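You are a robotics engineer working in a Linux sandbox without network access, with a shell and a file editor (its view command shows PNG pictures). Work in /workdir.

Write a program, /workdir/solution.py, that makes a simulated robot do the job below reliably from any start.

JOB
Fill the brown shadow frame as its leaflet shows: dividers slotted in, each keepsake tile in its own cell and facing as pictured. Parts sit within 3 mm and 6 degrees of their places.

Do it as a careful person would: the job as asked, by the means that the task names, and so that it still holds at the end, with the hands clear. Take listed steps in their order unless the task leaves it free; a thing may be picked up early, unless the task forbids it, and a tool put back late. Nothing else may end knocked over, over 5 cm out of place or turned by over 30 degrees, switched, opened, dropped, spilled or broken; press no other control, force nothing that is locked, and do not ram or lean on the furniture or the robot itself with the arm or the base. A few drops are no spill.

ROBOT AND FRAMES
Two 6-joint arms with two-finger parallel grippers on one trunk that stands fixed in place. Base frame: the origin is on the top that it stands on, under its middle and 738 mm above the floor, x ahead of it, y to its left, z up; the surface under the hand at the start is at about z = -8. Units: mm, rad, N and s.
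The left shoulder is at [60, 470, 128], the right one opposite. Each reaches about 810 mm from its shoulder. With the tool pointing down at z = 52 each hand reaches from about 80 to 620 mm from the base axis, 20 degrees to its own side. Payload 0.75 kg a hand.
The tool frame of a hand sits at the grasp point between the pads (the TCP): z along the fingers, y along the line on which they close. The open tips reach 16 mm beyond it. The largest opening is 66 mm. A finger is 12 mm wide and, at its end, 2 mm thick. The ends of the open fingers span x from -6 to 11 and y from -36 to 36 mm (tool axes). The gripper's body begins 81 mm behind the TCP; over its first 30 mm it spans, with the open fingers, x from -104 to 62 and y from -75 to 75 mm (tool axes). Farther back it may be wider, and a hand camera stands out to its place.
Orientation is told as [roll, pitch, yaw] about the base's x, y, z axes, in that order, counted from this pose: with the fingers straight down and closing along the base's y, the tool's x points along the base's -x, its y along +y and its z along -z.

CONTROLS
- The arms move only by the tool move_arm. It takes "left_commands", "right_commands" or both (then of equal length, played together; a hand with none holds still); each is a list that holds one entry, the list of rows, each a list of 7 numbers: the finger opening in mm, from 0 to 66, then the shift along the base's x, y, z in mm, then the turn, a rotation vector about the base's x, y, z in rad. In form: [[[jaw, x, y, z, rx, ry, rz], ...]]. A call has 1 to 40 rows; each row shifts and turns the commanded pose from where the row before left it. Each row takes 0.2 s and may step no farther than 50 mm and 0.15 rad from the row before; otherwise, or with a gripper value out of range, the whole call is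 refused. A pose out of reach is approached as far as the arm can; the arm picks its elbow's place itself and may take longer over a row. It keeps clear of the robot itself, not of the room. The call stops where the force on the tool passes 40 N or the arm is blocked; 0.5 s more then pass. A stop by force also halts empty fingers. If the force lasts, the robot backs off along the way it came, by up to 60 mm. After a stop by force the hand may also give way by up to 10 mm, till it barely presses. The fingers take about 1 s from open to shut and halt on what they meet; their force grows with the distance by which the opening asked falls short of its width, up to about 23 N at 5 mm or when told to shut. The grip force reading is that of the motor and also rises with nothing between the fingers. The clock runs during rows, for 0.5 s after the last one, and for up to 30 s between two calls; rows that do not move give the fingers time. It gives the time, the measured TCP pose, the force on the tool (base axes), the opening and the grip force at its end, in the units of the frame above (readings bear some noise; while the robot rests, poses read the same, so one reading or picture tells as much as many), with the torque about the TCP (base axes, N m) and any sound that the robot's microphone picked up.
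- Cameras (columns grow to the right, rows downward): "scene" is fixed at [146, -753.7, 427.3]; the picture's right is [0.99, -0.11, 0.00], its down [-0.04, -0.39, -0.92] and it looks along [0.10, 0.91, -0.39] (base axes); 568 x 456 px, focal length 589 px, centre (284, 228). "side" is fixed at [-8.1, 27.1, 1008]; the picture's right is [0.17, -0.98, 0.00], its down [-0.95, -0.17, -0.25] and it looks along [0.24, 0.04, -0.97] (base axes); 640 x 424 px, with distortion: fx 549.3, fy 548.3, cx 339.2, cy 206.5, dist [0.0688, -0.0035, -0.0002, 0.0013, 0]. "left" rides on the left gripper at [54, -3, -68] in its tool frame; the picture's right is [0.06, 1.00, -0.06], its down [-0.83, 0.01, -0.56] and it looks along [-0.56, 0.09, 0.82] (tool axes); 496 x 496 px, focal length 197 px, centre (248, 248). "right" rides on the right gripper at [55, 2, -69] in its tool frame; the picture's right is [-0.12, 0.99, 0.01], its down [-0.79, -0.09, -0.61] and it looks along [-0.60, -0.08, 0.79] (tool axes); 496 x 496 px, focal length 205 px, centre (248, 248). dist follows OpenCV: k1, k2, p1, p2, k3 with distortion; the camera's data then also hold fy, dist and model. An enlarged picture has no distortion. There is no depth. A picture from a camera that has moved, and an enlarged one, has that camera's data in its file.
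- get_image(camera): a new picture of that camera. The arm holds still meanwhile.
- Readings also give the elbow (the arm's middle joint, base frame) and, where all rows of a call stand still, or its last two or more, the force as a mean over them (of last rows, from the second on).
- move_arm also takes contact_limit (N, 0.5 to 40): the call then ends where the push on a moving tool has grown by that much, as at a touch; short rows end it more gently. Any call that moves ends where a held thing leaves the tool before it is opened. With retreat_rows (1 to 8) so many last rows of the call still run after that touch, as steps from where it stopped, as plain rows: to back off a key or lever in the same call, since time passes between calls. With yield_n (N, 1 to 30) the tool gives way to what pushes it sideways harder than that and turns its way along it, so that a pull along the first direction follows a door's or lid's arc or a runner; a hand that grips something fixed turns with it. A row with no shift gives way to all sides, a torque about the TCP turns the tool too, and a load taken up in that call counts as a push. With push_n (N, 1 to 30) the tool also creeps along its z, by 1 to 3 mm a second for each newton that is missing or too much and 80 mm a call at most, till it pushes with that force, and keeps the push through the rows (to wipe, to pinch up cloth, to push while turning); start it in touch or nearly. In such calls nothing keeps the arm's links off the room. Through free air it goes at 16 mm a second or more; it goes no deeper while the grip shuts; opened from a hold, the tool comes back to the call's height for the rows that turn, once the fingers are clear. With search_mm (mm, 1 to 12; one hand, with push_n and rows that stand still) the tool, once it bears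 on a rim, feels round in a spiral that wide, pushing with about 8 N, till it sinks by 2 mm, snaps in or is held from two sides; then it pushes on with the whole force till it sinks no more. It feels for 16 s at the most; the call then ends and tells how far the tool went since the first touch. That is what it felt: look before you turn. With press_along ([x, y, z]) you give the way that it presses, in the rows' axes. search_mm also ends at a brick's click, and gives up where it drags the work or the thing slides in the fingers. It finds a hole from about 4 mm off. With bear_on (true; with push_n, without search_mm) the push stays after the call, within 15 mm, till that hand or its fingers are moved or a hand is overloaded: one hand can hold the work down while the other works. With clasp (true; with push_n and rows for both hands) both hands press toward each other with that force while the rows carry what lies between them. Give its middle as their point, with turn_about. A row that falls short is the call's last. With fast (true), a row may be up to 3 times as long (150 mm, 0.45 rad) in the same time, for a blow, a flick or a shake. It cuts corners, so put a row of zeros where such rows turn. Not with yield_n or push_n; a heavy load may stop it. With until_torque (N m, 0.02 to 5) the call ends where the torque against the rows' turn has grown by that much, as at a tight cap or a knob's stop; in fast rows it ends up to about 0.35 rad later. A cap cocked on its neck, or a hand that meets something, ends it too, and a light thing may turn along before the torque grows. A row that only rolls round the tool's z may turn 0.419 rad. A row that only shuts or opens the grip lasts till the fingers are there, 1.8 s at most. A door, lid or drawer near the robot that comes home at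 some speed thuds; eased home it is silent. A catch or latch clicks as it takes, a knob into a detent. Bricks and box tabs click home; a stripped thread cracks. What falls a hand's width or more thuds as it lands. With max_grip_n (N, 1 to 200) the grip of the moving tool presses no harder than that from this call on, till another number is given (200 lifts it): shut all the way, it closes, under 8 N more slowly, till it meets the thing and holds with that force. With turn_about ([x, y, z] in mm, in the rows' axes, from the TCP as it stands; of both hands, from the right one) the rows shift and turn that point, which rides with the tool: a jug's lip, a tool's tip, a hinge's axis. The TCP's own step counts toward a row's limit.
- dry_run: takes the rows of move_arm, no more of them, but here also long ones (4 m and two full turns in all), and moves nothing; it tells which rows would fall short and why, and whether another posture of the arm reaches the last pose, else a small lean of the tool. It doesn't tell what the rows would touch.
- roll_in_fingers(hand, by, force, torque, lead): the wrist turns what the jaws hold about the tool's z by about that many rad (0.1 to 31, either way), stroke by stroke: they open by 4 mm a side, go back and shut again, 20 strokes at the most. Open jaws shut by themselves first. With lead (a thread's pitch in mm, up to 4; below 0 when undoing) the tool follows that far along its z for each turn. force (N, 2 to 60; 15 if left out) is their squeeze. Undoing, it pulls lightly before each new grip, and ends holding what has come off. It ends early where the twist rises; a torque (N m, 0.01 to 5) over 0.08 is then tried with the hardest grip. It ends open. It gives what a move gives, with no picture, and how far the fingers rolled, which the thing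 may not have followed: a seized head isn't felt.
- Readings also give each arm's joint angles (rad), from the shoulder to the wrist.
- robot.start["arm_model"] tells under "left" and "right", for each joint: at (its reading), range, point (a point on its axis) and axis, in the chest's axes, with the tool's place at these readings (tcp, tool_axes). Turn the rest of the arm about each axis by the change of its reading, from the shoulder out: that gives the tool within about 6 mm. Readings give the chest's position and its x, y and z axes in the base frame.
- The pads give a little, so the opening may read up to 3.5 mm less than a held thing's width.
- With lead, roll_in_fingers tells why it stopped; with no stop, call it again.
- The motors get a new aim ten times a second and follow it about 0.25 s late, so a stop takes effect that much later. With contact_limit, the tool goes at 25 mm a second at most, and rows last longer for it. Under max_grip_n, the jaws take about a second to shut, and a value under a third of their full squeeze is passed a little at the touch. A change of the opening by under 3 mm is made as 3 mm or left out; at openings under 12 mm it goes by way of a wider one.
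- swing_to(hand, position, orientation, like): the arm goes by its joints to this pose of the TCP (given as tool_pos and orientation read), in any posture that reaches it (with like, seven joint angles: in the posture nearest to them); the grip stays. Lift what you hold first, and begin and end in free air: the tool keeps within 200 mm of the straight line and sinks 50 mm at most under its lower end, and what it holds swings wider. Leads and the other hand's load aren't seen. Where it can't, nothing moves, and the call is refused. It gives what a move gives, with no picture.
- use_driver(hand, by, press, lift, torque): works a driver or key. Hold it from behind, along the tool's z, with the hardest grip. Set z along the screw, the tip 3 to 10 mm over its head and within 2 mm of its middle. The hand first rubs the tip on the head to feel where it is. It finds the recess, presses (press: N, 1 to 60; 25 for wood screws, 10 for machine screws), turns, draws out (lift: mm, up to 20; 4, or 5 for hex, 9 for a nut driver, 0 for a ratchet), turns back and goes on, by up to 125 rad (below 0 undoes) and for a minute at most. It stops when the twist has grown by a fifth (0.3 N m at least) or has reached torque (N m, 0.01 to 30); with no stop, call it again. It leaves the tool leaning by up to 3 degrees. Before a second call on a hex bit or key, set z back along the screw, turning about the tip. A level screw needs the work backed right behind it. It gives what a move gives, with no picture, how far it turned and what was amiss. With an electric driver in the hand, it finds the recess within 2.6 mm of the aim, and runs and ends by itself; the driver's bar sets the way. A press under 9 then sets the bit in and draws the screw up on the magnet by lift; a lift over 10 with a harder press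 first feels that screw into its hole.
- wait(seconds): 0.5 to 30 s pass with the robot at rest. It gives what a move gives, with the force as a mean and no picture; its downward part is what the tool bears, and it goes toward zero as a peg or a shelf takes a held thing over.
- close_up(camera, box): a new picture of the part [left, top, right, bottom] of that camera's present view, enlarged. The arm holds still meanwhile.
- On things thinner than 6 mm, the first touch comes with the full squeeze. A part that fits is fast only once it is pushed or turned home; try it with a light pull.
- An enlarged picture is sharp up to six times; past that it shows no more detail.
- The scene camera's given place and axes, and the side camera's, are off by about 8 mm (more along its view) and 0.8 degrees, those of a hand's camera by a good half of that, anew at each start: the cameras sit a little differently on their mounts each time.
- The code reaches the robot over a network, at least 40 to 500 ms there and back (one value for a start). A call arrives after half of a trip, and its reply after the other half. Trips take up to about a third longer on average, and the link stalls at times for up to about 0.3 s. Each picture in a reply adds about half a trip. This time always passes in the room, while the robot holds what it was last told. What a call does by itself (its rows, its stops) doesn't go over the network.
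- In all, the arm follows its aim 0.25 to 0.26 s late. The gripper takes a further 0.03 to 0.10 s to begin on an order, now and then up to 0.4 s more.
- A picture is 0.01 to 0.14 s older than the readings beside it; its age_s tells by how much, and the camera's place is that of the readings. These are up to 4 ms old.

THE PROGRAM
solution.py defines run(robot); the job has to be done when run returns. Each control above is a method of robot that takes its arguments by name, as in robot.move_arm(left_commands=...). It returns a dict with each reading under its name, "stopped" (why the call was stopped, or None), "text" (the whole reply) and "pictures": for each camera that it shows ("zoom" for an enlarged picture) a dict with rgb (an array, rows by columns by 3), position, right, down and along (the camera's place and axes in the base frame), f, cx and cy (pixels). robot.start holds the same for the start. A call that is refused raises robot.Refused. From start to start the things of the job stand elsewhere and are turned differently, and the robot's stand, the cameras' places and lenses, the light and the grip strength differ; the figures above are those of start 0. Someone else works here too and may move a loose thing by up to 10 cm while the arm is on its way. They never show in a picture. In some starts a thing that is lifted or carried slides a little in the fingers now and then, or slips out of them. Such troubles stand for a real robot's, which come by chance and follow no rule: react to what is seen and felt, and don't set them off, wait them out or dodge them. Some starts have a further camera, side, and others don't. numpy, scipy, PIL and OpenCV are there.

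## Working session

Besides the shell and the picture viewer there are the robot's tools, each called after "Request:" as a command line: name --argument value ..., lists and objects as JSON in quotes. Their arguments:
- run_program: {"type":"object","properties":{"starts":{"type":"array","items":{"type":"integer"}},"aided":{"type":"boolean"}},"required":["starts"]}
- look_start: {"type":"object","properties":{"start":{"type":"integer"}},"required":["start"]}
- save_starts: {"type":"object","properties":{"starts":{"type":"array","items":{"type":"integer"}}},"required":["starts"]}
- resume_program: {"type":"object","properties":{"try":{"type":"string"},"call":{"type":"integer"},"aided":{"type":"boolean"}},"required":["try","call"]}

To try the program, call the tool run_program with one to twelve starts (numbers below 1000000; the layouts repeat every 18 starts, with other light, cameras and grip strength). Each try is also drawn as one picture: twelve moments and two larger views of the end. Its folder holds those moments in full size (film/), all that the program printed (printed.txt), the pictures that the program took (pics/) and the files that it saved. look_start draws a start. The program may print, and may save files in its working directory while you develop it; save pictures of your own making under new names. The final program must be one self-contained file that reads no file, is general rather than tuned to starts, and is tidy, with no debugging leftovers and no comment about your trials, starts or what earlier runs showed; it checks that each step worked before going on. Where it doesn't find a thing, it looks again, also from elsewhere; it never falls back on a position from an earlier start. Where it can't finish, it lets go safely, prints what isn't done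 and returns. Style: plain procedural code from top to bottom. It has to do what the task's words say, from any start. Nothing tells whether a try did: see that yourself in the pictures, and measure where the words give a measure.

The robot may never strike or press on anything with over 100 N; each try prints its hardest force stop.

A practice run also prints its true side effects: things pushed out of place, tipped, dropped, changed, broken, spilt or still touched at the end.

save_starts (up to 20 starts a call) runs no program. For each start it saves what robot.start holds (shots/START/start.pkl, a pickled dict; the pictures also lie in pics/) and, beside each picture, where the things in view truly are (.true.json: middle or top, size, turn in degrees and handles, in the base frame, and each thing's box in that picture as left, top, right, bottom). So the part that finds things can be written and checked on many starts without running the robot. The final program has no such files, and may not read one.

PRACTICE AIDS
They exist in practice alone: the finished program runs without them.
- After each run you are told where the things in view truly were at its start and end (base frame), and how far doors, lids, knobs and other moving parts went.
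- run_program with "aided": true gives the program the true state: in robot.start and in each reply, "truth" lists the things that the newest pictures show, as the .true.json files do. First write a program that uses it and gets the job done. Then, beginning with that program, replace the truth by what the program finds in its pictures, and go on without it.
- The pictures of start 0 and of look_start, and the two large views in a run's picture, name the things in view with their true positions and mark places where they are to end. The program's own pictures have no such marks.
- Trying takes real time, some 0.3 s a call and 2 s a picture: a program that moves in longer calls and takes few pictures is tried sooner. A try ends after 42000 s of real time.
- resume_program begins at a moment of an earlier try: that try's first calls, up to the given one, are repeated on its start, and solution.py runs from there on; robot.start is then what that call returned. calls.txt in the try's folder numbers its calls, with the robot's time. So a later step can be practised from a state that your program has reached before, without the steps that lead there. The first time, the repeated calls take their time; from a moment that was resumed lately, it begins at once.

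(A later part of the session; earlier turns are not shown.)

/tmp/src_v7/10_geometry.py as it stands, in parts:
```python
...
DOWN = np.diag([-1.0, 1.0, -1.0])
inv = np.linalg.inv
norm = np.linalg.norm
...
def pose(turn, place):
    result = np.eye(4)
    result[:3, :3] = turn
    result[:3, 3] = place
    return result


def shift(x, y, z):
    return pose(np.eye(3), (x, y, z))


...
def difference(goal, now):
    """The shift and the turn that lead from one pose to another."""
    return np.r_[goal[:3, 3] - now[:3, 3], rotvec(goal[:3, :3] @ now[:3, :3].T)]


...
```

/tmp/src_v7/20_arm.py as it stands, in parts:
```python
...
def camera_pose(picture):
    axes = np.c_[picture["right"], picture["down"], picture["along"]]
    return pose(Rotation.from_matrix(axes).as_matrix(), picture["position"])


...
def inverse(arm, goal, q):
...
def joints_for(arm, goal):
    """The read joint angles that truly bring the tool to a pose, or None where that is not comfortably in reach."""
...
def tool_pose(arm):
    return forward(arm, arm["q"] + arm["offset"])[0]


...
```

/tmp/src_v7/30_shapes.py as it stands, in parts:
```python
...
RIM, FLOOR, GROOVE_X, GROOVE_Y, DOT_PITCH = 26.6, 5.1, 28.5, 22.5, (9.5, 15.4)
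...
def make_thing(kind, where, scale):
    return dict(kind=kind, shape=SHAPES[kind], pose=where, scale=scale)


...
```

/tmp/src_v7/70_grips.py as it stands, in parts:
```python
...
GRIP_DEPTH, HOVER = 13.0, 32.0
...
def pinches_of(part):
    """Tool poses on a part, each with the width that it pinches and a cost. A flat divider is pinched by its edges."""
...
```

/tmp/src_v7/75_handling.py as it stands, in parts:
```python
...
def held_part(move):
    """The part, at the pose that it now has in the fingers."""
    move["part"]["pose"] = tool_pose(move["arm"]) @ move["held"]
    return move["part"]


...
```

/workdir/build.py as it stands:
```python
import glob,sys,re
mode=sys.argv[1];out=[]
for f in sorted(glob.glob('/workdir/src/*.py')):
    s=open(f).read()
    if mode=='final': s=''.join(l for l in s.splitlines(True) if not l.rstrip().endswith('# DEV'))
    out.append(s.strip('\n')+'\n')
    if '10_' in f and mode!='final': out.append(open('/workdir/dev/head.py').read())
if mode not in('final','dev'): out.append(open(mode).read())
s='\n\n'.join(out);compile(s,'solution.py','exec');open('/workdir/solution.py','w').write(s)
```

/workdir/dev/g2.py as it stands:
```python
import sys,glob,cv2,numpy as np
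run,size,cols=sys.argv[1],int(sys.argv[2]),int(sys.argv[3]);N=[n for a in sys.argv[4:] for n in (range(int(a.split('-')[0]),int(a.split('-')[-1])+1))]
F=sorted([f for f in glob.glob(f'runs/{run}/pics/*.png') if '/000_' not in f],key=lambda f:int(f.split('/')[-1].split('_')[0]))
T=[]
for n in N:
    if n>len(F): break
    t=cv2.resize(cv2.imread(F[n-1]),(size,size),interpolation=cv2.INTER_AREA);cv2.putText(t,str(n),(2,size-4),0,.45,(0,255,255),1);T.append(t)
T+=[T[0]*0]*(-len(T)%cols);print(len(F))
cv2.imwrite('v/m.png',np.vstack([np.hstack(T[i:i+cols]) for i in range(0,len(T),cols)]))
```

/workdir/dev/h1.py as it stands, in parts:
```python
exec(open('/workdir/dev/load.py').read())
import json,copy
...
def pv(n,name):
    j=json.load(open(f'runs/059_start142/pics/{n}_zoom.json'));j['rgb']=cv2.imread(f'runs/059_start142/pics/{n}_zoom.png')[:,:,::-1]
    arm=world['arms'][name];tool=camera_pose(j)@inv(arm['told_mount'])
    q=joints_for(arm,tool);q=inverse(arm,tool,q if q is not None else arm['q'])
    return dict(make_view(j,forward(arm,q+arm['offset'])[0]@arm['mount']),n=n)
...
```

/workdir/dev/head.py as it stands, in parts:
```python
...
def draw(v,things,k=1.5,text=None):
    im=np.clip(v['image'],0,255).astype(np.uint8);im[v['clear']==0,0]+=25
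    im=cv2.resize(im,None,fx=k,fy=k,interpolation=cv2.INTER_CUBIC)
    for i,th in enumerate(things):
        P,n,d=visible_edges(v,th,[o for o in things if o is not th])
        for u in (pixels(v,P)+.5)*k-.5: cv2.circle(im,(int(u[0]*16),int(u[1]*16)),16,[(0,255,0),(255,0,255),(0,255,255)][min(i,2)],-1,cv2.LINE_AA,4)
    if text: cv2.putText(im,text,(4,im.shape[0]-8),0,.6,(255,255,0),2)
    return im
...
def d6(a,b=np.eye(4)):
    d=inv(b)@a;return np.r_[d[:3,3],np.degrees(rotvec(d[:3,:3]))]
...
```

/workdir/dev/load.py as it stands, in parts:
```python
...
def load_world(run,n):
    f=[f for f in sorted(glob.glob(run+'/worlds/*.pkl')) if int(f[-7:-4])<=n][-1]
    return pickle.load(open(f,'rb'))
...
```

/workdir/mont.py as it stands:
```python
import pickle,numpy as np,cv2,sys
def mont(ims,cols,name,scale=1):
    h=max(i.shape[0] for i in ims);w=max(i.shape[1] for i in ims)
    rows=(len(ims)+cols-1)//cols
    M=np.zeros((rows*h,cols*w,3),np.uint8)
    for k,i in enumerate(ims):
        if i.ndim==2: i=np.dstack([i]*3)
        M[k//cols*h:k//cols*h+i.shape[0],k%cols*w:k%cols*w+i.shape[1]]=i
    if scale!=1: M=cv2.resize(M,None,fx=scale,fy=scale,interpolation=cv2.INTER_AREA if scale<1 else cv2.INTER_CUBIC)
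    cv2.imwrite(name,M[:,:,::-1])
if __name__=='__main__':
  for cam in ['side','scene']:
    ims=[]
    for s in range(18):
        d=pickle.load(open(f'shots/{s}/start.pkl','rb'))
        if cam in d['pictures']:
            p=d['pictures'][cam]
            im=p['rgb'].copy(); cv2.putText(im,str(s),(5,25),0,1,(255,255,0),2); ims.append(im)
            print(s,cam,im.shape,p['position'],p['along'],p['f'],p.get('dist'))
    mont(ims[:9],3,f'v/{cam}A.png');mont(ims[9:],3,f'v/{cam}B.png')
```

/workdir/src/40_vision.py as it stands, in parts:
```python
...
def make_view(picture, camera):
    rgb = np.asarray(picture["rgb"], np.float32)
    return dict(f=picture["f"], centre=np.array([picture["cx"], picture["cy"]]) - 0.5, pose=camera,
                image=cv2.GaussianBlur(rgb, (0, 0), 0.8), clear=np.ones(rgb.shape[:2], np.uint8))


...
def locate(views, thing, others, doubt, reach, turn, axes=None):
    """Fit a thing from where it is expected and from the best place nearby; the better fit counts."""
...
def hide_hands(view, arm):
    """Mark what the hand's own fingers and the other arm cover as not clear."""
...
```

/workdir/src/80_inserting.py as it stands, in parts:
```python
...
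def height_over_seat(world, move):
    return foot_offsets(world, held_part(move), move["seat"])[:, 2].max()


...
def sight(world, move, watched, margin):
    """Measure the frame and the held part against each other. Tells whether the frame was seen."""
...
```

View /workdir/v/m.png

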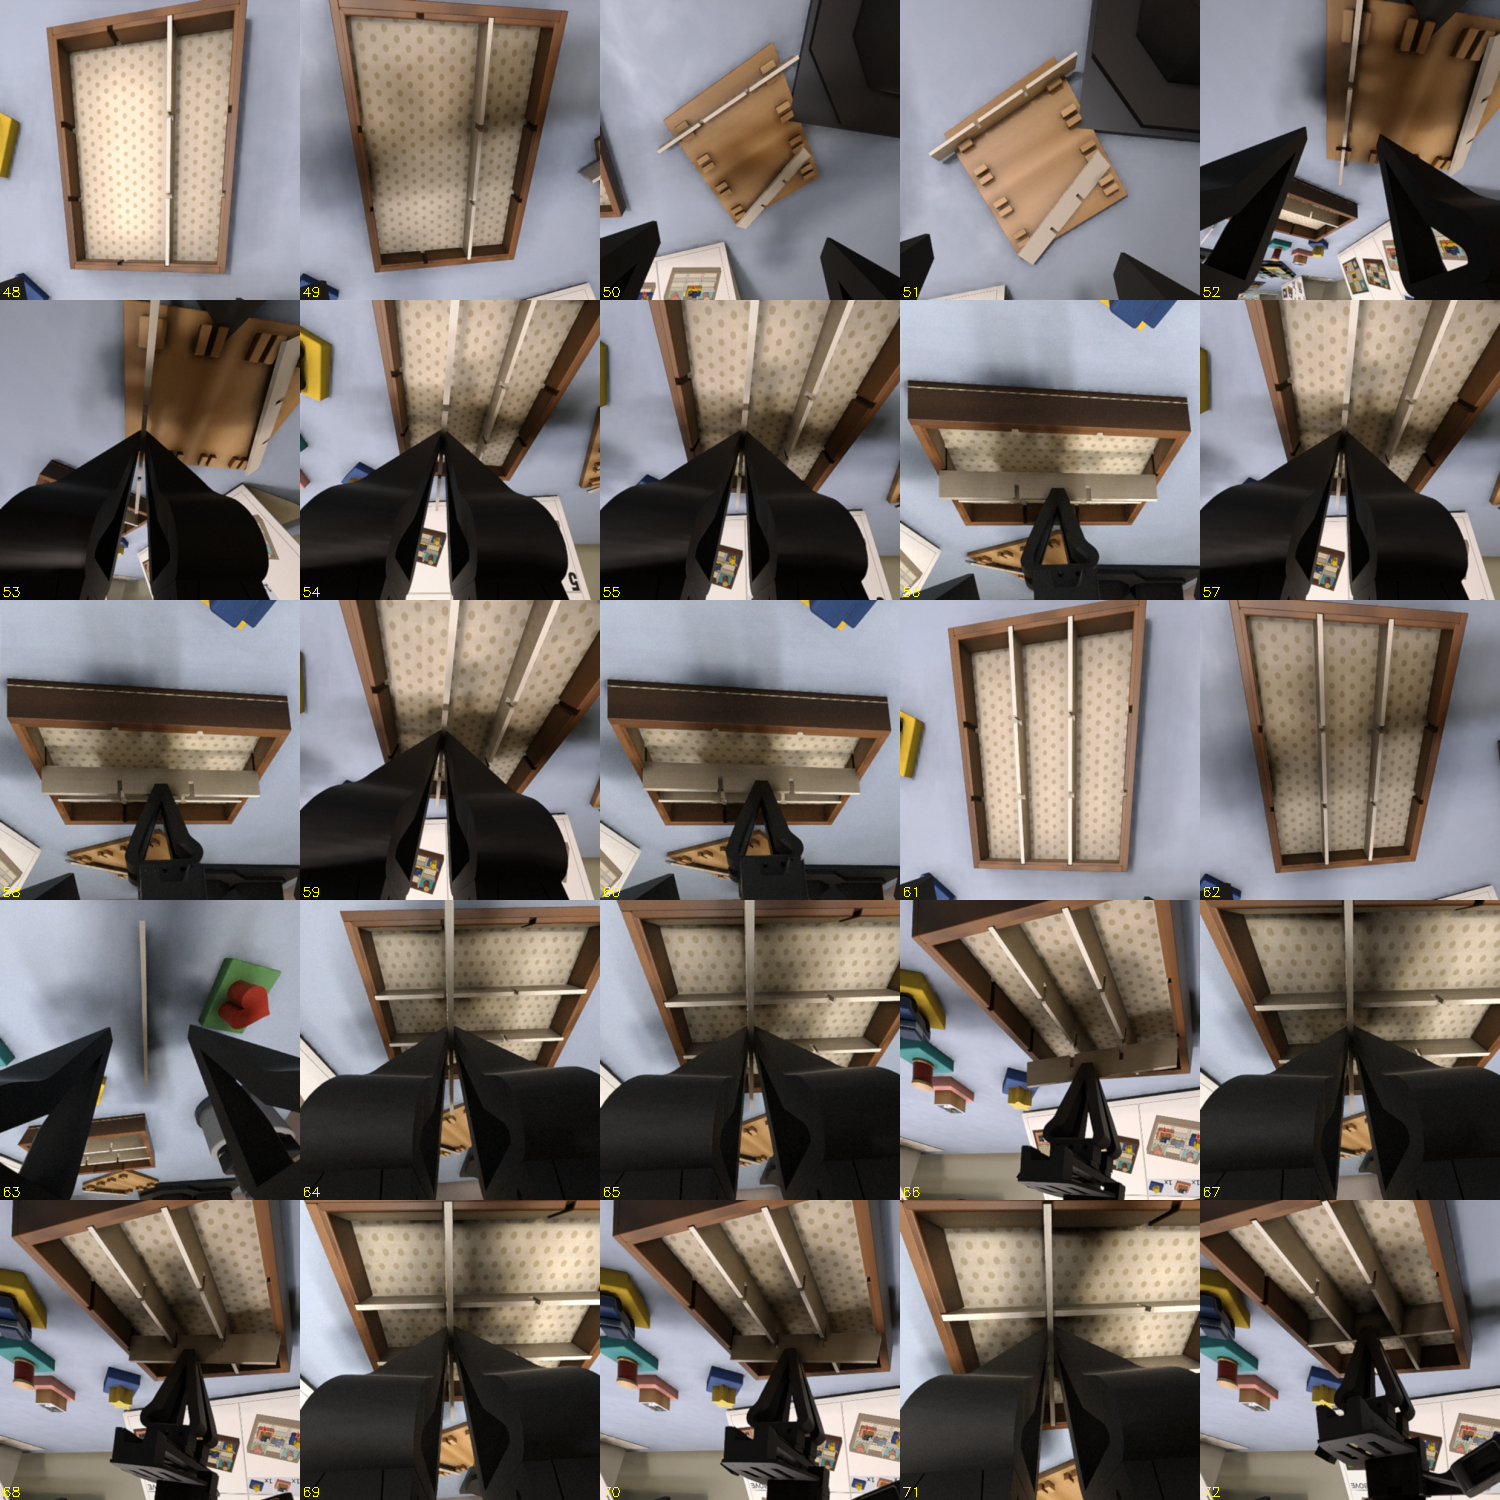

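```bash
cd /workdir && for n in 336 344 358 372 386 345 359 373 387; do cat runs/059_start141/pics/${n}_zoom.json; echo; done; sed -n 334,416p runs/059_start141/calls.txt | awk '{printf "%s %s %s | ", $1,$2,$4} END{print ""}'; ls runs/059_start141; python3 dev/g2.py 059_start141 496 3 67 69 71 68 70 72; cat dev/t_go.py dev/go.sh
```

```text
{"position": [245.6, 31.5, 141.5], "right": [-0.9968, -0.0786, 0.0141], "down": [-0.0574, 0.8277, 0.5583], "along": [-0.0555, 0.5557, -0.8296], "f": 239.2, "cx": 248.0, "cy": 248.0, "age_s": 0.05}
{"position": [248.2, 31.7, 120.2], "right": [-0.9961, -0.0856, 0.0205], "down": [-0.0592, 0.8231, 0.5649], "along": [-0.0652, 0.5614, -0.825], "f": 239.2, "cx": 248.0, "cy": 248.0, "age_s": 0.029}
{"position": [248.0, 26.6, 106.8], "right": [-0.9957, -0.0911, 0.02], "down": [-0.059, 0.7807, 0.6222], "along": [-0.0723, 0.6182, -0.7827], "f": 239.2, "cx": 248.0, "cy": 248.0, "age_s": 0.031}
{"position": [245.6, 32.1, 111.4], "right": [-0.9962, -0.0871, 0.0094], "down": [-0.0675, 0.8321, 0.5504], "along": [-0.0558, 0.5476, -0.8348], "f": 239.2, "cx": 248.0, "cy": 248.0, "age_s": 0.022}
{"position": [241.7, 25.0, 101.6], "right": [-0.9965, -0.0712, 0.0445], "down": [-0.0464, 0.9083, 0.4157], "along": [-0.0699, 0.4121, -0.9085], "f": 239.2, "cx": 248.0, "cy": 248.0, "age_s": 0.053}
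{"position": [-35.1, 153.0, 186.0], "right": [0.2409, 0.9632, -0.1195], "down": [-0.0966, 0.1462, 0.9846], "along": [0.9658, -0.2256, 0.1282], "f": 533.1, "cx": 329.1, "cy": 591.4, "age_s": 0.046}
{"position": [-35.1, 153.1, 186.0], "right": [0.2409, 0.9632, -0.1194], "down": [-0.0966, 0.1462, 0.9846], "along": [0.9657, -0.2257, 0.1283], "f": 530.6, "cx": 329.9, "cy": 588.6, "age_s": 0.049}
{"position": [-35.1, 153.1, 186.0], "right": [0.241, 0.9632, -0.1193], "down": [-0.0967, 0.1461, 0.9846], "along": [0.9657, -0.2257, 0.1284], "f": 528.1, "cx": 334.2, "cy": 585.8, "age_s": 0.033}
{"position": [-35.2, 153.1, 185.9], "right": [0.2411, 0.9632, -0.1192], "down": [-0.0968, 0.146, 0.9846], "along": [0.9657, -0.2258, 0.1285], "f": 528.1, "cx": 334.2, "cy": 585.8, "age_s": 0.04}
334 633.2 move_arm | 335 636.0 move_arm | 336 638.9 move_arm | 337 641.9 move_arm | 338 644.8 move_arm | 339 647.6 move_arm | 340 650.7 move_arm | 341 653.8 move_arm | 342 653.9 close_up | 343 654.2 close_up | 344 654.9 dry_run | 345 659.8 move_arm | 346 660.0 dry_run | 347 662.0 move_arm | 348 662.2 dry_run | 349 665.0 move_arm | 350 665.2 dry_run | 351 667.0 move_arm | 352 669.0 move_arm | 353 669.2 dry_run | 354 676.1 move_arm | 355 676.2 dry_run | 356 678.1 move_arm | 357 681.0 move_arm | 358 683.9 move_arm | 359 686.8 move_arm | 360 689.7 move_arm | 361 692.1 move_arm | 362 693.1 move_arm | 363 695.4 move_arm | 364 697.3 move_arm | 365 697.5 dry_run | 366 701.7 move_arm | 367 701.9 dry_run | 368 704.2 move_arm | 369 704.4 close_up | 370 705.0 dry_run | 371 707.2 move_arm | 372 707.5 dry_run | 373 711.1 move_arm | 374 711.4 close_up | 375 711.6 dry_run | 376 714.1 move_arm | 377 714.3 close_up | 378 726.0 dry_run | 379 729.5 move_arm | 380 729.7 dry_run | 381 732.0 move_arm | 382 732.1 close_up |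 383 732.4 dry_run | 384 734.7 move_arm | 385 734.9 close_up | 386 749.9 dry_run | 387 752.8 move_arm | 388 752.9 dry_run | 389 754.8 move_arm | 390 755.0 close_up | 391 758.5 move_arm | 392 761.4 move_arm | 393 764.1 move_arm | 394 768.8 move_arm | 395 771.5 move_arm | 396 773.0 move_arm | 397 773.2 dry_run | 398 775.4 move_arm | 399 775.7 dry_run | 400 777.5 move_arm | 401 777.8 dry_run | 402 781.0 move_arm | 403 782.8 move_arm | 404 785.1 move_arm | 405 785.3 dry_run | 406 789.2 move_arm | 407 789.3 close_up | 408 789.7 dry_run | 409 792.3 move_arm | 410 792.5 close_up | 411 793.5 dry_run | 412 795.9 move_arm | 413 796.1 close_up | 414 796.5 dry_run | 415 798.6 move_arm | 416 798.8 close_up | 
calls.txt
film
film.png
pics
printed.txt
solution.py
469
def run(robot):
    world,(kind,seats,parts)=resume(robot,WORLD)
    world['tried']=[]
    for p in parts: p['sure']=False
    print(put_in(world,kind,seats));summary()
(cat /workdir/dev/t_go.py; echo "WORLD='/workdir/runs/$1/worlds/$2.pkl'") > /tmp/t2.py; python3 /workdir/build.py /tmp/t2.py
```

View /workdir/v/m.png

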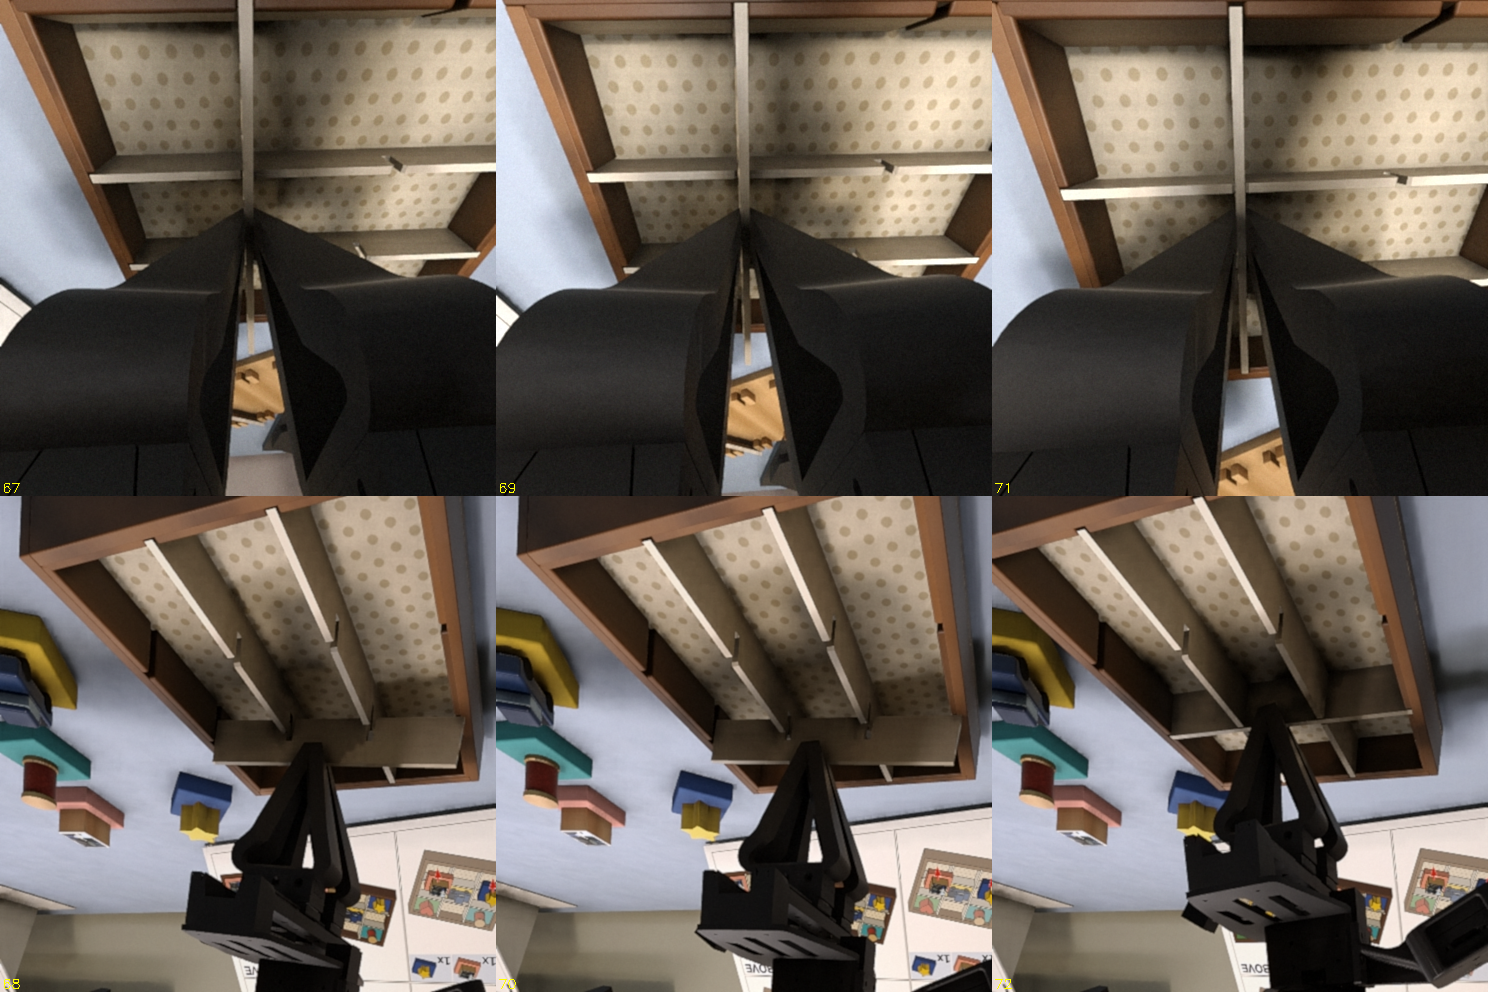

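```bash
cd /workdir && ls runs/060_start141/worlds; grep -n "== pick" runs/060_start141/log.txt; awk '/== pick short/{c++} c>=1' runs/060_start141/log.txt | grep -v "divider\|relocate" | sed -n 1,140p | cut -c1-170
```

```text
031.pkl
036.pkl
040.pkl
051.pkl
062.pkl
079.pkl
083.pkl
095.pkl
103.pkl
111.pkl
119.pkl
122.pkl
130.pkl
29:== pick short left 10.3 [-52.22   0.    20.8  -44.53   0.   174.4 ]
36:== pick short left 0.2 [ -3.7    0.    24.54   0.     0.   180.  ]
44:== pick long left 0.7 [ -3.7    0.    24.54   0.     0.   180.  ]
71:== pick long left 0.2 [ -3.7    0.    24.54   0.     0.   180.  ]
96:== pick short right 0.2 [ 57.19 -12.46  10.72  90.23   0.     0.  ]
128:== pick short left 1.3 [  22.26   -8.09   13.86    0.   -102.09  148.25]
136:== pick short right 0.2 [ 57.19 -12.43  10.69  90.37   0.     0.  ]
162:== pick heart right 0.2 [  0.     2.    36.43   0.     0.   -90.  ]
181:== pick spool right 0.1 [ 0.    3.7  43.32  0.    0.   90.  ]
200:== pick truck left 0.3 [ 2.72  0.   37.91  0.    0.    0.  ]
230:== pick photo right 0.1 [ 0.    3.7  36.43  0.    0.   90.  ]
237:== pick photo left 0.6 [ 3.7   0.   36.43  0.    0.    0.  ]
265:== pick star left 1.4 [  2.55  -0.99  36.85  13.49  -9.8  107.36]
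== pick short left 10.3 [-52.22   0.    20.8  -44.53   0.   174.4 ]
hover 32 1.0 71 [ 1.26 -1.81 -0.02  0.    0.    0.13]
shut 2.2 3.0 [ 0.85  0.22 -1.56 -0.    0.   -0.  ]
  stays? stand 0.9 0.86
set down True [ 129.1  -151.25   -7.09]
== pick short left 0.2 [ -3.7    0.    24.54   0.     0.   180.  ]
hover 37 0.51 142 [-0.31 -6.93  0.1   0.06  0.01  3.83]
shut 0.0 3.0 [ 1.05 -1.18 -0.69  0.01 -0.01  0.  ]
== pick long left 0.7 [ -3.7    0.    24.54   0.     0.   180.  ]
hover 41 0.98 127 [ 4.32 -1.89 -0.61  0.01 -0.08  0.24]
shut 2.2 3.0 [ 0.38 -0.53  0.6   0.   -0.    0.  ]
  stays? stand 0.9 0.92
    frame 43 0.93 437 [-0.23 -0.84 -0.79  0.04 -0.01  0.13]
    frame 44 1.0 342 [-0.33  0.13 -0.13 -0.02 -0.03  0.03]
    frame 45 0.99 620 [-0.13 -0.07  0.83 -0.4   0.02 -0.18]
    hold 44 [0.51 0.72] 478 [-1.2  -0.07 -0.8  -0.03  0.27  0.22]
  sight [-1.53  0.72 26.08 -0.02  0.23  0.16] held [-1.57 -0.07 -0.21 -0.03  0.24  0.22]
  peck [0. 0.] 6 [ 0.3   0.15 24.52  0.17 -0.04 -0.16]
      settle 0 [-0.38 -4.49  4.79  2.61 -3.82  1.99] [0.55 0.61 0.66]
      settle 1 [ 2.97  0.89  1.72 -4.98 -1.9   1.41] [0.38 0.57 1.14]
      settle 2 [ 0.62  4.24 -8.67 -1.04  5.17  3.68] [0.63 1.77 0.6 ]
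      settle 3 [-0.53 -0.14  0.88 -1.24 -0.13  0.87] [0.31 0.5  0.25]
      settle 4 [-0.4  -2.12  1.98  0.68  2.16 -2.06] [0.39 1.05 0.44]
      settle 5 [-1.09 -1.01 -1.26 -1.93  1.7   2.54] [0.85 0.34 0.87]
      settle 6 [ 0.03  2.12 -1.82 -1.82  2.35  3.7 ] [0.31 0.42 0.44]
    frame 46 1.0 285 [ 0.01  0.12  0.11 -0.06 -0.02  0.  ]
    frame 47 0.97 722 [-0.14 -0.12  0.6  -0.09 -0.   -0.17]
    hold 46 [0.74 0.74] 494 [-0.03  0.03  0.43  0.03  0.    0.03]
  sight [ 0.32  0.22 15.48  0.19  0.   -0.07] held [-1.57 -0.07 -0.21 -0.03  0.24  0.22]
  sink 0 [0.27 0.16 8.07 0.2  0.06 0.09] [-0.2 -0.1  1.3]
  sink 0 [ 0.57 -0.19  0.12  0.18  0.04  0.16] [ 0.7  0.3 -0.2]
    frame 48 0.95 873 [ 0.6   1.82  1.48 -0.1  -0.14 -0.09]
    frame 49 0.98 736 [-0.03 -0.36 -0.65 -0.09  0.08 -0.03]
seated? long 48 [0.94 0.94 0.94 0.94] [ 0.33 -0.36 -0.54  0.16 -0.2   0.11]
== pick long left 0.2 [ -3.7    0.    24.54   0.     0.   180.  ]
hover 52 0.97 115 [ 4.46 -1.69 -0.51  0.4  -0.67  0.19]
shut 2.2 3.0 [ 0.56 -0.96  0.16 -0.    0.    0.01]
  stays? stand 0.83 0.84
    frame 54 0.96 461 [-0.61 -1.23 -1.53 -0.28  0.15  0.13]
    frame 55 0.94 351 [-0.01  0.02 -0.12  0.12 -0.04  0.01]
    frame 56 0.98 655 [ 0.04 -0.57  0.58  0.21  0.05 -0.14]
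    hold 55 [0.48 0.8 ] 486 [-1.47  0.13 -0.97  0.45  0.45  0.23]
  sight [-2.17  0.55 25.85  0.38  0.48  0.71] held [-2.08  0.13 -0.81  0.45  0.64  0.23]
  peck [0. 0.] 2 [ 0.47  0.13 24.95 -0.06  0.15  0.05]
    frame 57 0.93 329 [-0.14 -0.09  0.14  0.06 -0.01 -0.01]
    frame 58 0.97 693 [ 0.2  -0.34  0.38  0.19  0.08 -0.14]
    hold 57 [0.81 0.82] 489 [-0.15 -0.05  0.08 -0.24 -0.09 -0.04]
  sight [ 0.09  1.03 20.03 -0.12  0.09  0.06] held [-2.08  0.13 -0.81  0.45  0.64  0.23]
  peck [0. 0.] 0 [-0.06  0.06 24.42  0.17  0.12  0.07]
    frame 59 0.94 308 [ 0.31 -0.09  0.15  0.05  0.02  0.01]
    frame 60 0.97 708 [-0.13 -0.06  0.26  0.16  0.05 -0.14]
    hold 59 [0.81 0.81] 474 [-0.01 -0.05  0.16 -0.2  -0.11 -0.05]
  sight [-0.25  0.2  14.98  0.2   0.13  0.13] held [-2.08  0.13 -0.81  0.45  0.64  0.23]
  sink 0 [-0.42  0.43  8.43  0.11  0.11  0.19] [1.1 0.3 0.7]
  sink 0 [-0.24 -0.14  1.36  0.21  0.14  0.25] [ 0.  -0.7  1.1]
  sink 1 [-0.33  0.18  0.07  0.21  0.15  0.26] [0.  2.1 5.8]
    frame 61 0.91 873 [ 0.41  1.37  1.46  0.03 -0.11 -0.12]
    frame 62 0.93 763 [-0.09 -0.32 -0.59 -0.22 -0.03  0.05]
seated? long 61 [0.96 0.96 0.96 0.96] [ 0.02 -0.11 -0.25 -0.48 -0.16 -0.11]
== pick short right 0.2 [ 57.19 -12.46  10.72  90.23   0.     0.  ]
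hover 63 1.0 134 [ 0.76 -0.29 -0.74  0.01  0.07  0.18]
  pressing [-0.4 -1.8  4.6] [-0.04 -0.54  1.5 ]
  pressing [1.3 2.6 4.6] [-0.14 -0.54  1.5 ]
shut 21.0 21.5 [ 0.59  0.16 -1.51 -0.    0.    0.  ]
    hold 64 [0.3  0.74] 105 [ 0.12 -0.65 -0.63 -0.87 -0.72  1.76]
  offered 65 0.96 207 [-0.71  0.37 -0.07  0.39  0.23 -2.25]
hover 66 0.96 134 [ 1.77  0.36  0.61 -0.14 -0.06  0.16]
shut 2.2 3.0 [-0.31  0.81 -0.03  0.    0.    0.  ]
    frame 67 0.9 586 [-1.13 -1.32 -1.28  0.14  0.31  0.22]
    frame 68 0.88 348 [ 0.01 -0.09 -0.02  0.09 -0.07  0.02]
    frame 69 0.92 690 [-0.31  0.34 -0.32 -0.02 -0.16 -0.49]
    hold 68 [0.51 0.69] 300 [ 0.8  -0.03  0.26 -0.12 -0.59  0.21]
  sight [ 2.83 -0.3  28.21 -0.21 -0.55  0.1 ] held [ 0.49 -0.03  0.22 -0.12 -0.59  0.21]
  peck [0. 0.] 6 [ 0.09  0.4  24.49 -0.03  0.01 -0.12]
      settle 0 [ 2.03 -3.87  7.14 -7.24 -4.25  9.35] [0.28 1.39 0.3 ]
      settle 1 [-1.97  0.21 -1.73  1.33  2.62  0.26] [0.72 0.26 0.42]
      settle 2 [-0.13  0.68 -3.25  0.04 -0.13 -5.23] [0.88 1.06 0.73]
      settle 3 [ 0.24 -0.43 -0.24 -2.07 -2.42 -0.81] [0.71 0.5  0.4 ]
      settle 4 [-2.47  1.61  1.22  2.24 -1.45 -0.39] [0.63 0.55 1.07]
      settle 5 [ 1.07  0.75  0.86 -0.24  0.   -1.85] [0.73 0.21 0.65]
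      settle 6 [ 1.05 -0.3   1.8  -0.53 -1.81  3.34] [0.55 0.06 0.36]
    frame 70 0.87 269 [ 0.22 -0.1   0.1   0.16 -0.07 -0.  ]
    frame 71 0.92 672 [-0.41  0.42 -0.43 -0.19 -0.1  -0.44]
    hold 70 [0.67 0.68] 266 [-0.95  0.    0.05 -0.07 -0.15 -0.11]
  sight [-0.06 -0.55 15.3   0.07  0.07  0.08] held [ 0.49 -0.03  0.22 -0.12 -0.59  0.21]
  sink 0 [-0.06 -0.73  7.02 -0.01  0.15  0.04] [ 0.5 -0.4  0.5]
  sink 0 [ 0.58 -0.31  0.58 -0.09  0.15 -0.02] [-0.7  1.4  3.4]
    frame 72 0.91 837 [ 1.33  1.73  1.21 -0.39 -0.2  -0.15]
    frame 73 0.96 661 [-0.29 -0.16 -0.95 -0.17  0.07 -0.02]
seated? short 72 [0.82 0.83 0.83 0.81] [ 0.58 -0.39 -0.06  0.06 -0.04  0.02]
== pick short left 1.3 [  22.26   -8.09   13.86    0.   -102.09  148.25]
hover 80 0.84 244 [-0.44  2.13 -3.01 -1.61  0.41  1.3 ]
  pressing [-5.7  4.  30.3] [ 0.41 -0.61  4.8 ]
  pressing [1.3 0.  2.1] [-1.99  0.87  4.95]
shut 2.2 21.2 [ 2.08 -0.19 -5.02  0.    0.    0.  ]
set down True [ 140.59 -120.51   -5.84]
== pick short right 0.2 [ 57.19 -12.43  10.69  90.37   0.     0.  ]
hover 84 1.0 134 [ 1.   -0.35 -0.37  0.02  0.05  0.2 ]
  pressing [ 0.4 -2.2  5.1] [-0.14 -0.05  1.11]
  pressing [0.3 3.2 3.9] [-0.14 -0.05  1.11]
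shut 21.0 21.6 [ 0.08  0.15 -1.12 -0.    0.    0.  ]
    hold 85 [0.18 0.72] 106 [-0.85  4.85  0.25  9.69 -0.17 -3.26]
  offered 86 0.94 209 [ -1.    -2.11   0.72 -11.44   0.64  -0.69]
hover 87 0.99 124 [ 1.88  0.68  0.79  0.04  0.26 -0.07]
shut 2.2 3.0 [-0.08  0.04  1.16 -0.   -0.   -0.  ]
    frame 88 0.91 646 [-0.77 -2.02 -1.99  0.24  0.27  0.19]
    frame 89 0.82 421 [-0.13  0.12  0.38 -0.03 -0.01  0.06]
    frame 90 0.86 643 [-0.15  0.33  0.87 -0.48 -0.19 -0.18]
    hold 89 [0.69 0.79] 289 [ 0.7   0.09 -0.68  0.17 -1.27  0.22]
  sight [ 0.94 -0.38 26.02  0.2  -1.54  0.19] held [ 0.61  0.09  0.48  0.17 -1.21  0.22]
  peck [0. 0.] 5 [-0.15  0.32 24.52 -0.13 -0.05 -0.14]
    frame 91 0.82 340 [-0.18 -0.13 -0.19  0.03 -0.02 -0.01]
    frame 92 0.85 637 [ 0.03  0.48  1.08 -0.49 -0.17 -0.17]
    hold 91 [0.81 0.81] 221 [-0.32  0.01 -0.01  0.01  0.14  0.  ]
  sight [ 0.16  0.11 15.82 -0.01 -0.04  0.02] held [ 0.61  0.09  0.48  0.17 -1.21  0.22]
  sink 0 [ 0.12 -0.19  7.58 -0.03  0.01  0.01] [-1.  -0.2  0.5]
  sink 0 [ 0.61  0.21  0.33 -0.04 -0.1  -0.04] [0.1 0.6 2.7]
    frame 93 0.86 799 [ 1.06  2.04  1.88 -0.26 -0.26 -0.24]
    frame 94 0.96 580 [-0.12 -0.19 -0.97 -0.12  0.11 -0.02]
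seated? short 93 [0.95 0.98 0.97 0.99] [ 0.47 -0.11 -0.06  0.31  0.02  0.06]
tile heart 95 (0.95, 252, array([  53.16, -170.13,   -6.53,   -0.22,    0.18, -102.09]))
  facing [3.73 0.99]
== pick heart right 0.2 [  0.     2.    36.43   0.     0.   -90.  ]
hover 96 0.91 264 [-0.41 -0.49 -0.54 -0.87 -0.12 -0.06]
shut 29.1 30.2 [-0.04  1.04 -0.92 -0.    0.    0.01]
    hold 97 [0.24 0.66] 193 [-0.02  2.02 -2.35  6.17  0.1   0.14]
    frame 98 0.8 499 [-0.1  -2.13 -1.11  0.27  0.04 -0.02]
    frame 99 0.76 428 [-0.34  0.19  0.   -0.    0.03  0.1 ]
    hold 99 [0.82 0.82] 177 [-0.08 -0.03 -0.46  0.58  0.18  0.01]
  sight [ 1.52  0.42 25.21  0.1  -0.18 -0.13] held [-0.02  2.05 -3.27  6.15  0.1   0.14]
  peck [0. 0.] 0 [ 0.02 -0.39 24.44 -0.24 -0.13 -0.21]
    frame 100 0.73 403 [ 0.06  0.07 -0.08  0.01  0.04 -0.02]
    hold 100 [0.94 0.95] 181 [ 0.13 -0.08  0.09 -0.26 -0.12  0.36]
  sight [-0.29 -2.2  16.97 -0.39 -0.2  -0.22] held [-0.02  2.05 -3.27  6.15  0.1   0.14]
  sink 0 [ 0.85 -0.54  7.69 -0.42 -0.26 -0.24] [0.  0.3 0.1]
  sink 0 [ 1.26 -0.98  0.01 -0.42 -0.42 -0.13] [1.4 0.7 0.1]
    frame 101 0.88 790 [ 0.66  1.91  0.79 -0.31 -0.18 -0.19]
    frame 102 0.94 672 [-0.08 -0.36 -0.76 -0.04  0.14  0.02]
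seated? heart 101 [0.78 0.79 0.75 0.79] [ 1.24  0.6   0.04  1.4  -0.65 -0.28]
tile spool 103 (0.89, 238, array([ 288.65, -132.98,   -7.1 ,   -0.09,    0.11,    3.31]))
```

```bash
cd /workdir && cat > dev/h2.py <<'EOF'
exec(open('/workdir/dev/load.py').read())
import json
world,(kind,seats,parts)=load_world('runs/060_start141',62)
R='runs/059_start141/pics/'
def pv(n,name,opening=66):
    j=json.load(open(f'{R}{n}_zoom.json'));j['rgb']=cv2.imread(f'{R}{n}_zoom.png')[:,:,::-1]
    arm=world['arms'][name];tool=camera_pose(j)@inv(arm['told_mount'])
    q=joints_for(arm,tool);arm['q']=inverse(arm,tool,q if q is not None else arm['q']);arm['opening']=opening
    v=dict(make_view(j,tool_pose(arm)@arm['mount']),n=n,q=arm['q'],arm=name);hide_hands(v,arm);return v
print({k:a['lens']['f'] for k,a in world['arms'].items()},[p['kind'] for p,_ in world['built']])
me,he=('left','right') if abs(world['arms']['left']['lens']['f']-239.2)<.5 else ('right','left')
arm=world['arms'][me];world['loose']=[t for t in world['loose'] if t['kind']!='short']
part=make_thing('short',np.eye(4),world['scale']);world['loose'].append(part)
pv(345,he);v=pv(336,me,2.2)
f=locate([v],world['frame'],[],(20,20,2,.005,.005,.2),30,.2);print(f['score'],d6(f['pose']));world['frame']['pose']=f['pose']
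tool=tool_pose(arm)
seat=min(seats,key=lambda s:norm(difference(world['frame']['pose']@s@pinches_of(part)[0][0],tool)[3:]))
held=inv(tool)@world['frame']['pose']@seat@shift(0,0,(RIM-FLOOR)*world['scale']+HOVER)
grip=min((g for g,_,_ in pinches_of(part)),key=lambda g:norm(difference(g,inv(held))/np.repeat((10,.1),3)))
print(d6(held,inv(grip)),d6(grip@pose(DOWN,0)))
move=dict(arm=arm,part=part,grip=grip,held=inv(grip),seat=seat,width=3,edgewise=False)
ims=[]
for a,margin in ((344,0),(358,.08),(372,.08),(386,.08)):
    Q=[pv(a,me,2.2),pv(a+1,he)];K=list(Q)
    look=lambda *x,**k:Q.pop(0)
    print(sight(world,move,True,margin),height_over_seat(world,move))
    ims.append(np.vstack([draw(v,[held_part(move),world['frame']],1.0) for v in K]))
cv2.imwrite('v/m.png',np.hstack(ims)[:,:,::-1])
EOF
python3 dev/h2.py
```

```text
{'left': 223.6, 'right': 239.2} ['long', 'long']
0.7890070921985816 [ 215.34   80.03   -7.28   -0.67    0.14 -173.57]
[ 0.71 -1.43  4.03  0.45 -0.43  0.44] [-3.18  0.   24.54  0.    0.    0.  ]
    frame 344 0.78 366 [ 0.21  0.19  0.01  0.04  0.28 -0.01]
    frame 345 0.83 601 [-0.77 -2.15 -2.45 -0.19  0.21  0.08]
    hold 344 [0.27 0.69] 322 [-0.87  0.15 -0.93  0.2   3.85  0.12]
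  sight [-0.85 -0.62 27.2   0.39  3.75 -0.02] held [-0.87  0.15 -0.93  0.2   3.85  0.12]
True 31.612090146545718
    frame 358 0.81 253 [0.54 1.94 0.33 0.03 0.27 0.18]
    frame 359 0.81 635 [-0.83 -3.51 -2.85 -0.19 -0.14 -0.01]
    hold 358 [0.27 0.77] 305 [ 0.38 -0.03 -1.57 -0.06 -4.75  0.16]
  sight [ 2.8  -0.62 15.8   0.39 -5.12 -0.07] held [-0.59  0.13 -2.52  0.15 -0.9   0.28]
True 21.817575709576268
    frame 372 0.74 324 [ 0.51  0.11 -0.06 -0.02 -0.17 -0.2 ]
    frame 373 0.81 641 [-0.97 -2.19 -2.8  -0.17  0.05  0.02]
    hold 372 [0.24 0.83] 303 [ 2.85 -0.05  0.64 -0.31 -4.94  0.03]
  sight [ 3.24 -0.13 16.15 -0.46 -4.93  0.27] held [ 2.24  0.09 -1.84 -0.14 -5.84  0.3 ]
True 21.93761429179981
    frame 386 0.32 339 [ 8.19  1.09  0.14 -0.24  0.1   0.06]
  sight [-18.53   8.14  -0.6    1.94   3.8   -0.18] held [ 2.24  0.09 -1.84 -0.14 -5.84  0.3 ]
False 3.913986827092849
```

View /workdir/v/m.png

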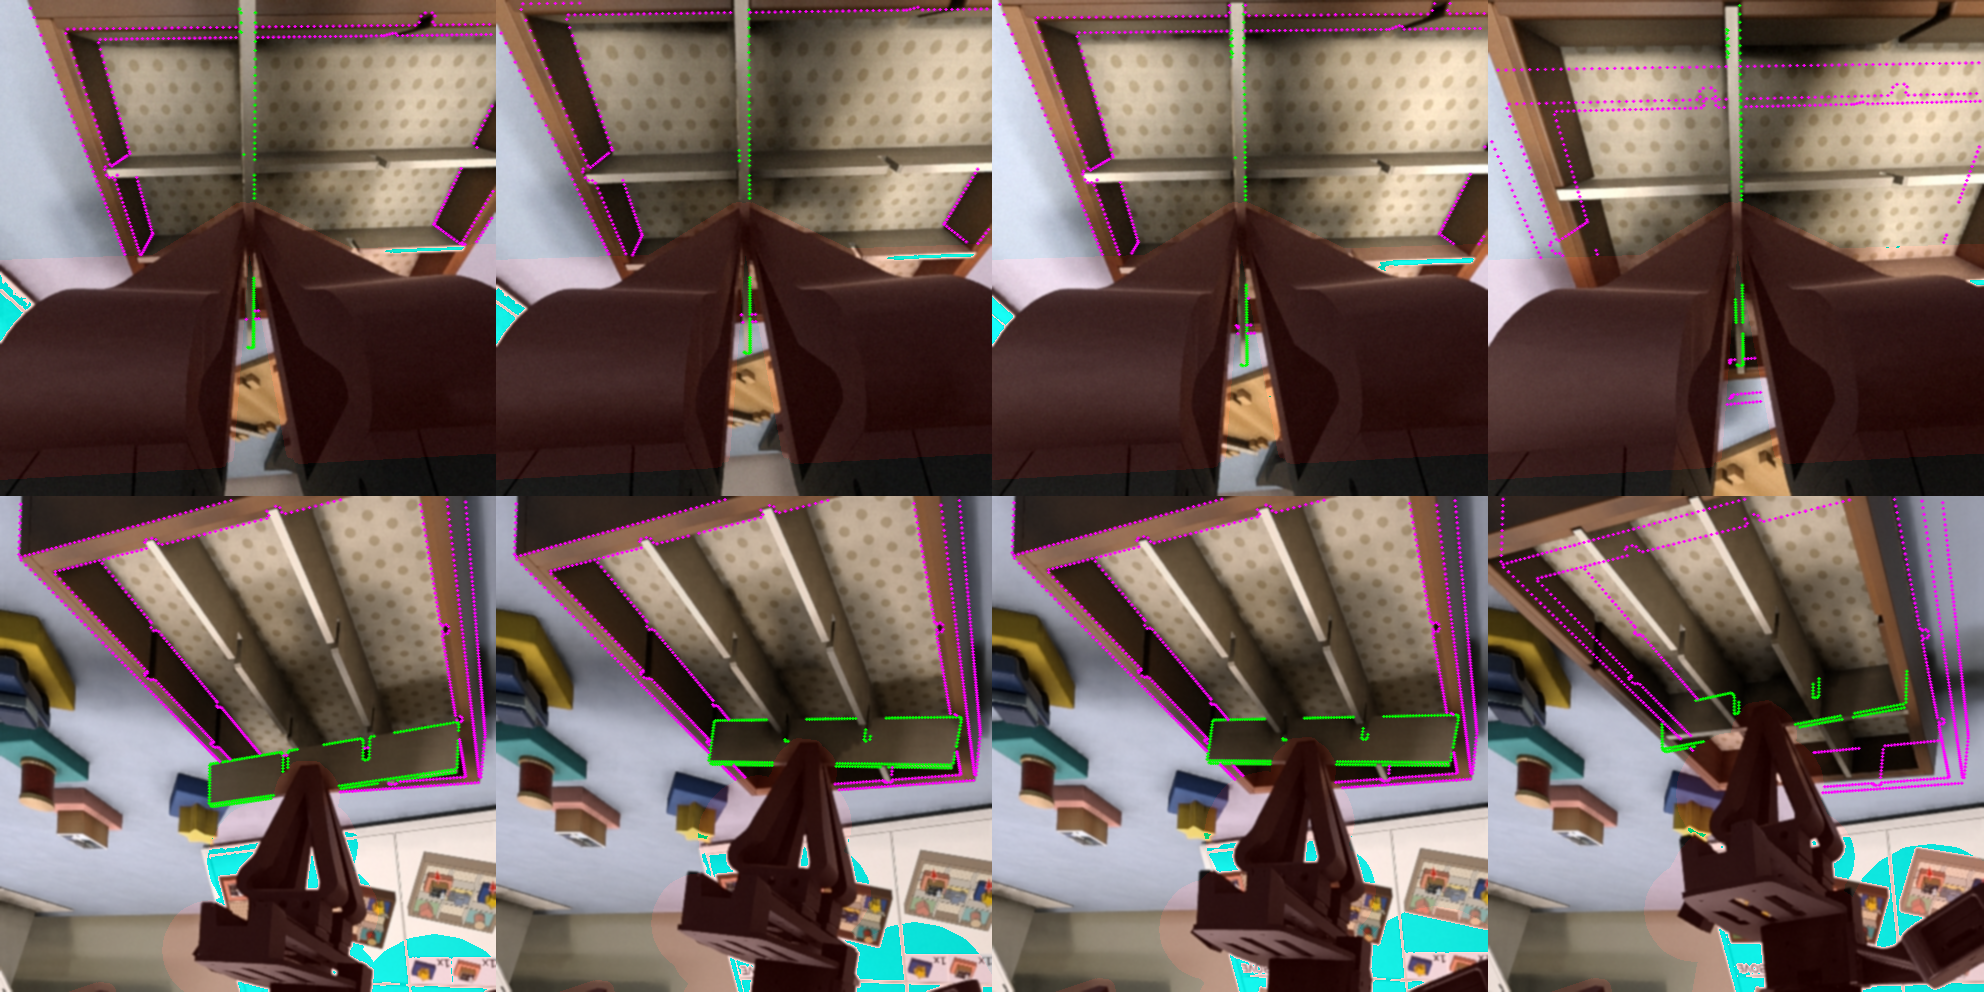

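```bash
cd /workdir && sed -n 290,343p runs/059_start141/calls.txt | awk 'NR>1{printf "%s:%.1f%s ", $1,$2-p,substr($4,1,1)} {p=$2} END{print ""}'; cat > /tmp/t3.py <<'EOF'
def run(robot):
    s=robot.start
    print([l for l in s['text'].split('\n') if not l.startswith('left') and not l.startswith('chest')])
EOF
python3 build.py /tmp/t3.py
```

```text
291:1.9m 292:0.2d 293:3.0m 294:0.2d 295:1.7m 296:0.1c 297:1.0d 298:4.6m 299:1.9m 300:2.9m 301:2.9m 302:2.8m 303:0.2c 304:0.3c 305:1.8d 306:2.8m 307:2.9m 308:2.8m 309:2.9m 310:2.8m 311:2.9m 312:2.9m 313:2.9m 314:2.8m 315:1.9m 316:0.2c 317:0.2c 318:2.0d 319:2.9m 320:2.9m 321:2.8m 322:2.9m 323:2.9m 324:2.9m 325:2.9m 326:2.9m 327:2.8m 328:2.2m 329:0.1c 330:0.2c 331:1.8d 332:2.9m 333:2.9m 334:2.9m 335:2.8m 336:2.9m 337:3.0m 338:2.9m 339:2.8m 340:3.1m 341:3.1m 342:0.1c 343:0.3c 
```

Request:
resume_program --try "059_start141" --call 339

```text
start 141: the program ran to its end; ended at 648 s after 0 calls; force stops 0; side effects: tray short0 is still touched; picture: runs/061_start141/film.png
truly, at the start (base frame, mm): shadow frame middle [214.0, 82.0, 5.0], turned -174.0 degrees; long divider middle [163.0, 283.0, 11.0], turned -52.0 degrees; short divider middle [215.0, 324.0, 11.0], turned 126.0 degrees; long divider middle [195.0, 307.0, 11.0], turned -52.0 degrees; short divider middle [254.0, 360.0, 11.0], turned 144.0 degrees; toy truck tile middle [205.0, -72.0, 10.0], turned -20.0 degrees; thread spool tile middle [289.0, -132.0, 12.0], turned 3.0 degrees; heart tile middle [53.0, -170.0, 9.0], turned -102.0 degrees; star tile middle [361.0, -49.0, 9.0], turned 144.0 degrees; photo block tile middle [375.0, -163.0, 9.0], turned 0.0 degrees; frame leaflet middle [498.0, 127.0, 124.0], turned -73.0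 degrees; divider stand middle [208.0, 323.0, 0.0], turned -52.0 degrees; yellow album page middle [400.0, -402.0, 11.0], turned -49.0 degrees
truly, at the end (base frame, mm): shadow frame middle [208.0, 61.0, 5.0], turned -174.0 degrees; long divider middle [210.0, 39.0, 8.0], turned 6.0 degrees; short divider middle [236.0, 64.0, 8.0], turned -84.0 degrees; long divider middle [206.0, 83.0, 8.0], turned 6.0 degrees; short divider middle [254.0, 357.0, 6.0], turned 148.0 degrees; toy truck tile middle [205.0, -72.0, 10.0], turned -20.0 degrees; thread spool tile middle [289.0, -132.0, 12.0], turned 3.0 degrees; heart tile middle [53.0, -170.0, 9.0], turned -102.0 degrees; star tile middle [361.0, -49.0, 9.0], turned 144.0 degrees; photo block tile middle [375.0, -163.0, 9.0], turned 0.0 degrees; divider stand middle [207.0, 323.0, 0.0], turned -53.0 degrees; frame leaflet middle [498.0, 127.0, 124.0], turned -73.0 degrees
['time: 647.6', 'right_tool_pos: [236.5, 62.2, 26.0]', 'right_orientation: [0.016, 0.193, 1.663]', 'right_force: [-0.1, 0.0, 2.6]', 'right_torque: [0.16, -0.03, 0.03]', 'right_opening: 2.0', 'right_gripper_force: 24.4', 'right_joint angles: [1.272, 1.159, 0.0, 0.318, -0.061, 1.85, -0.401]', 'right_elbow: [148.2, -185.0, 194.1]', "right joints allow a turn about the tool's z of: [3.316, -2.618]"]
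```

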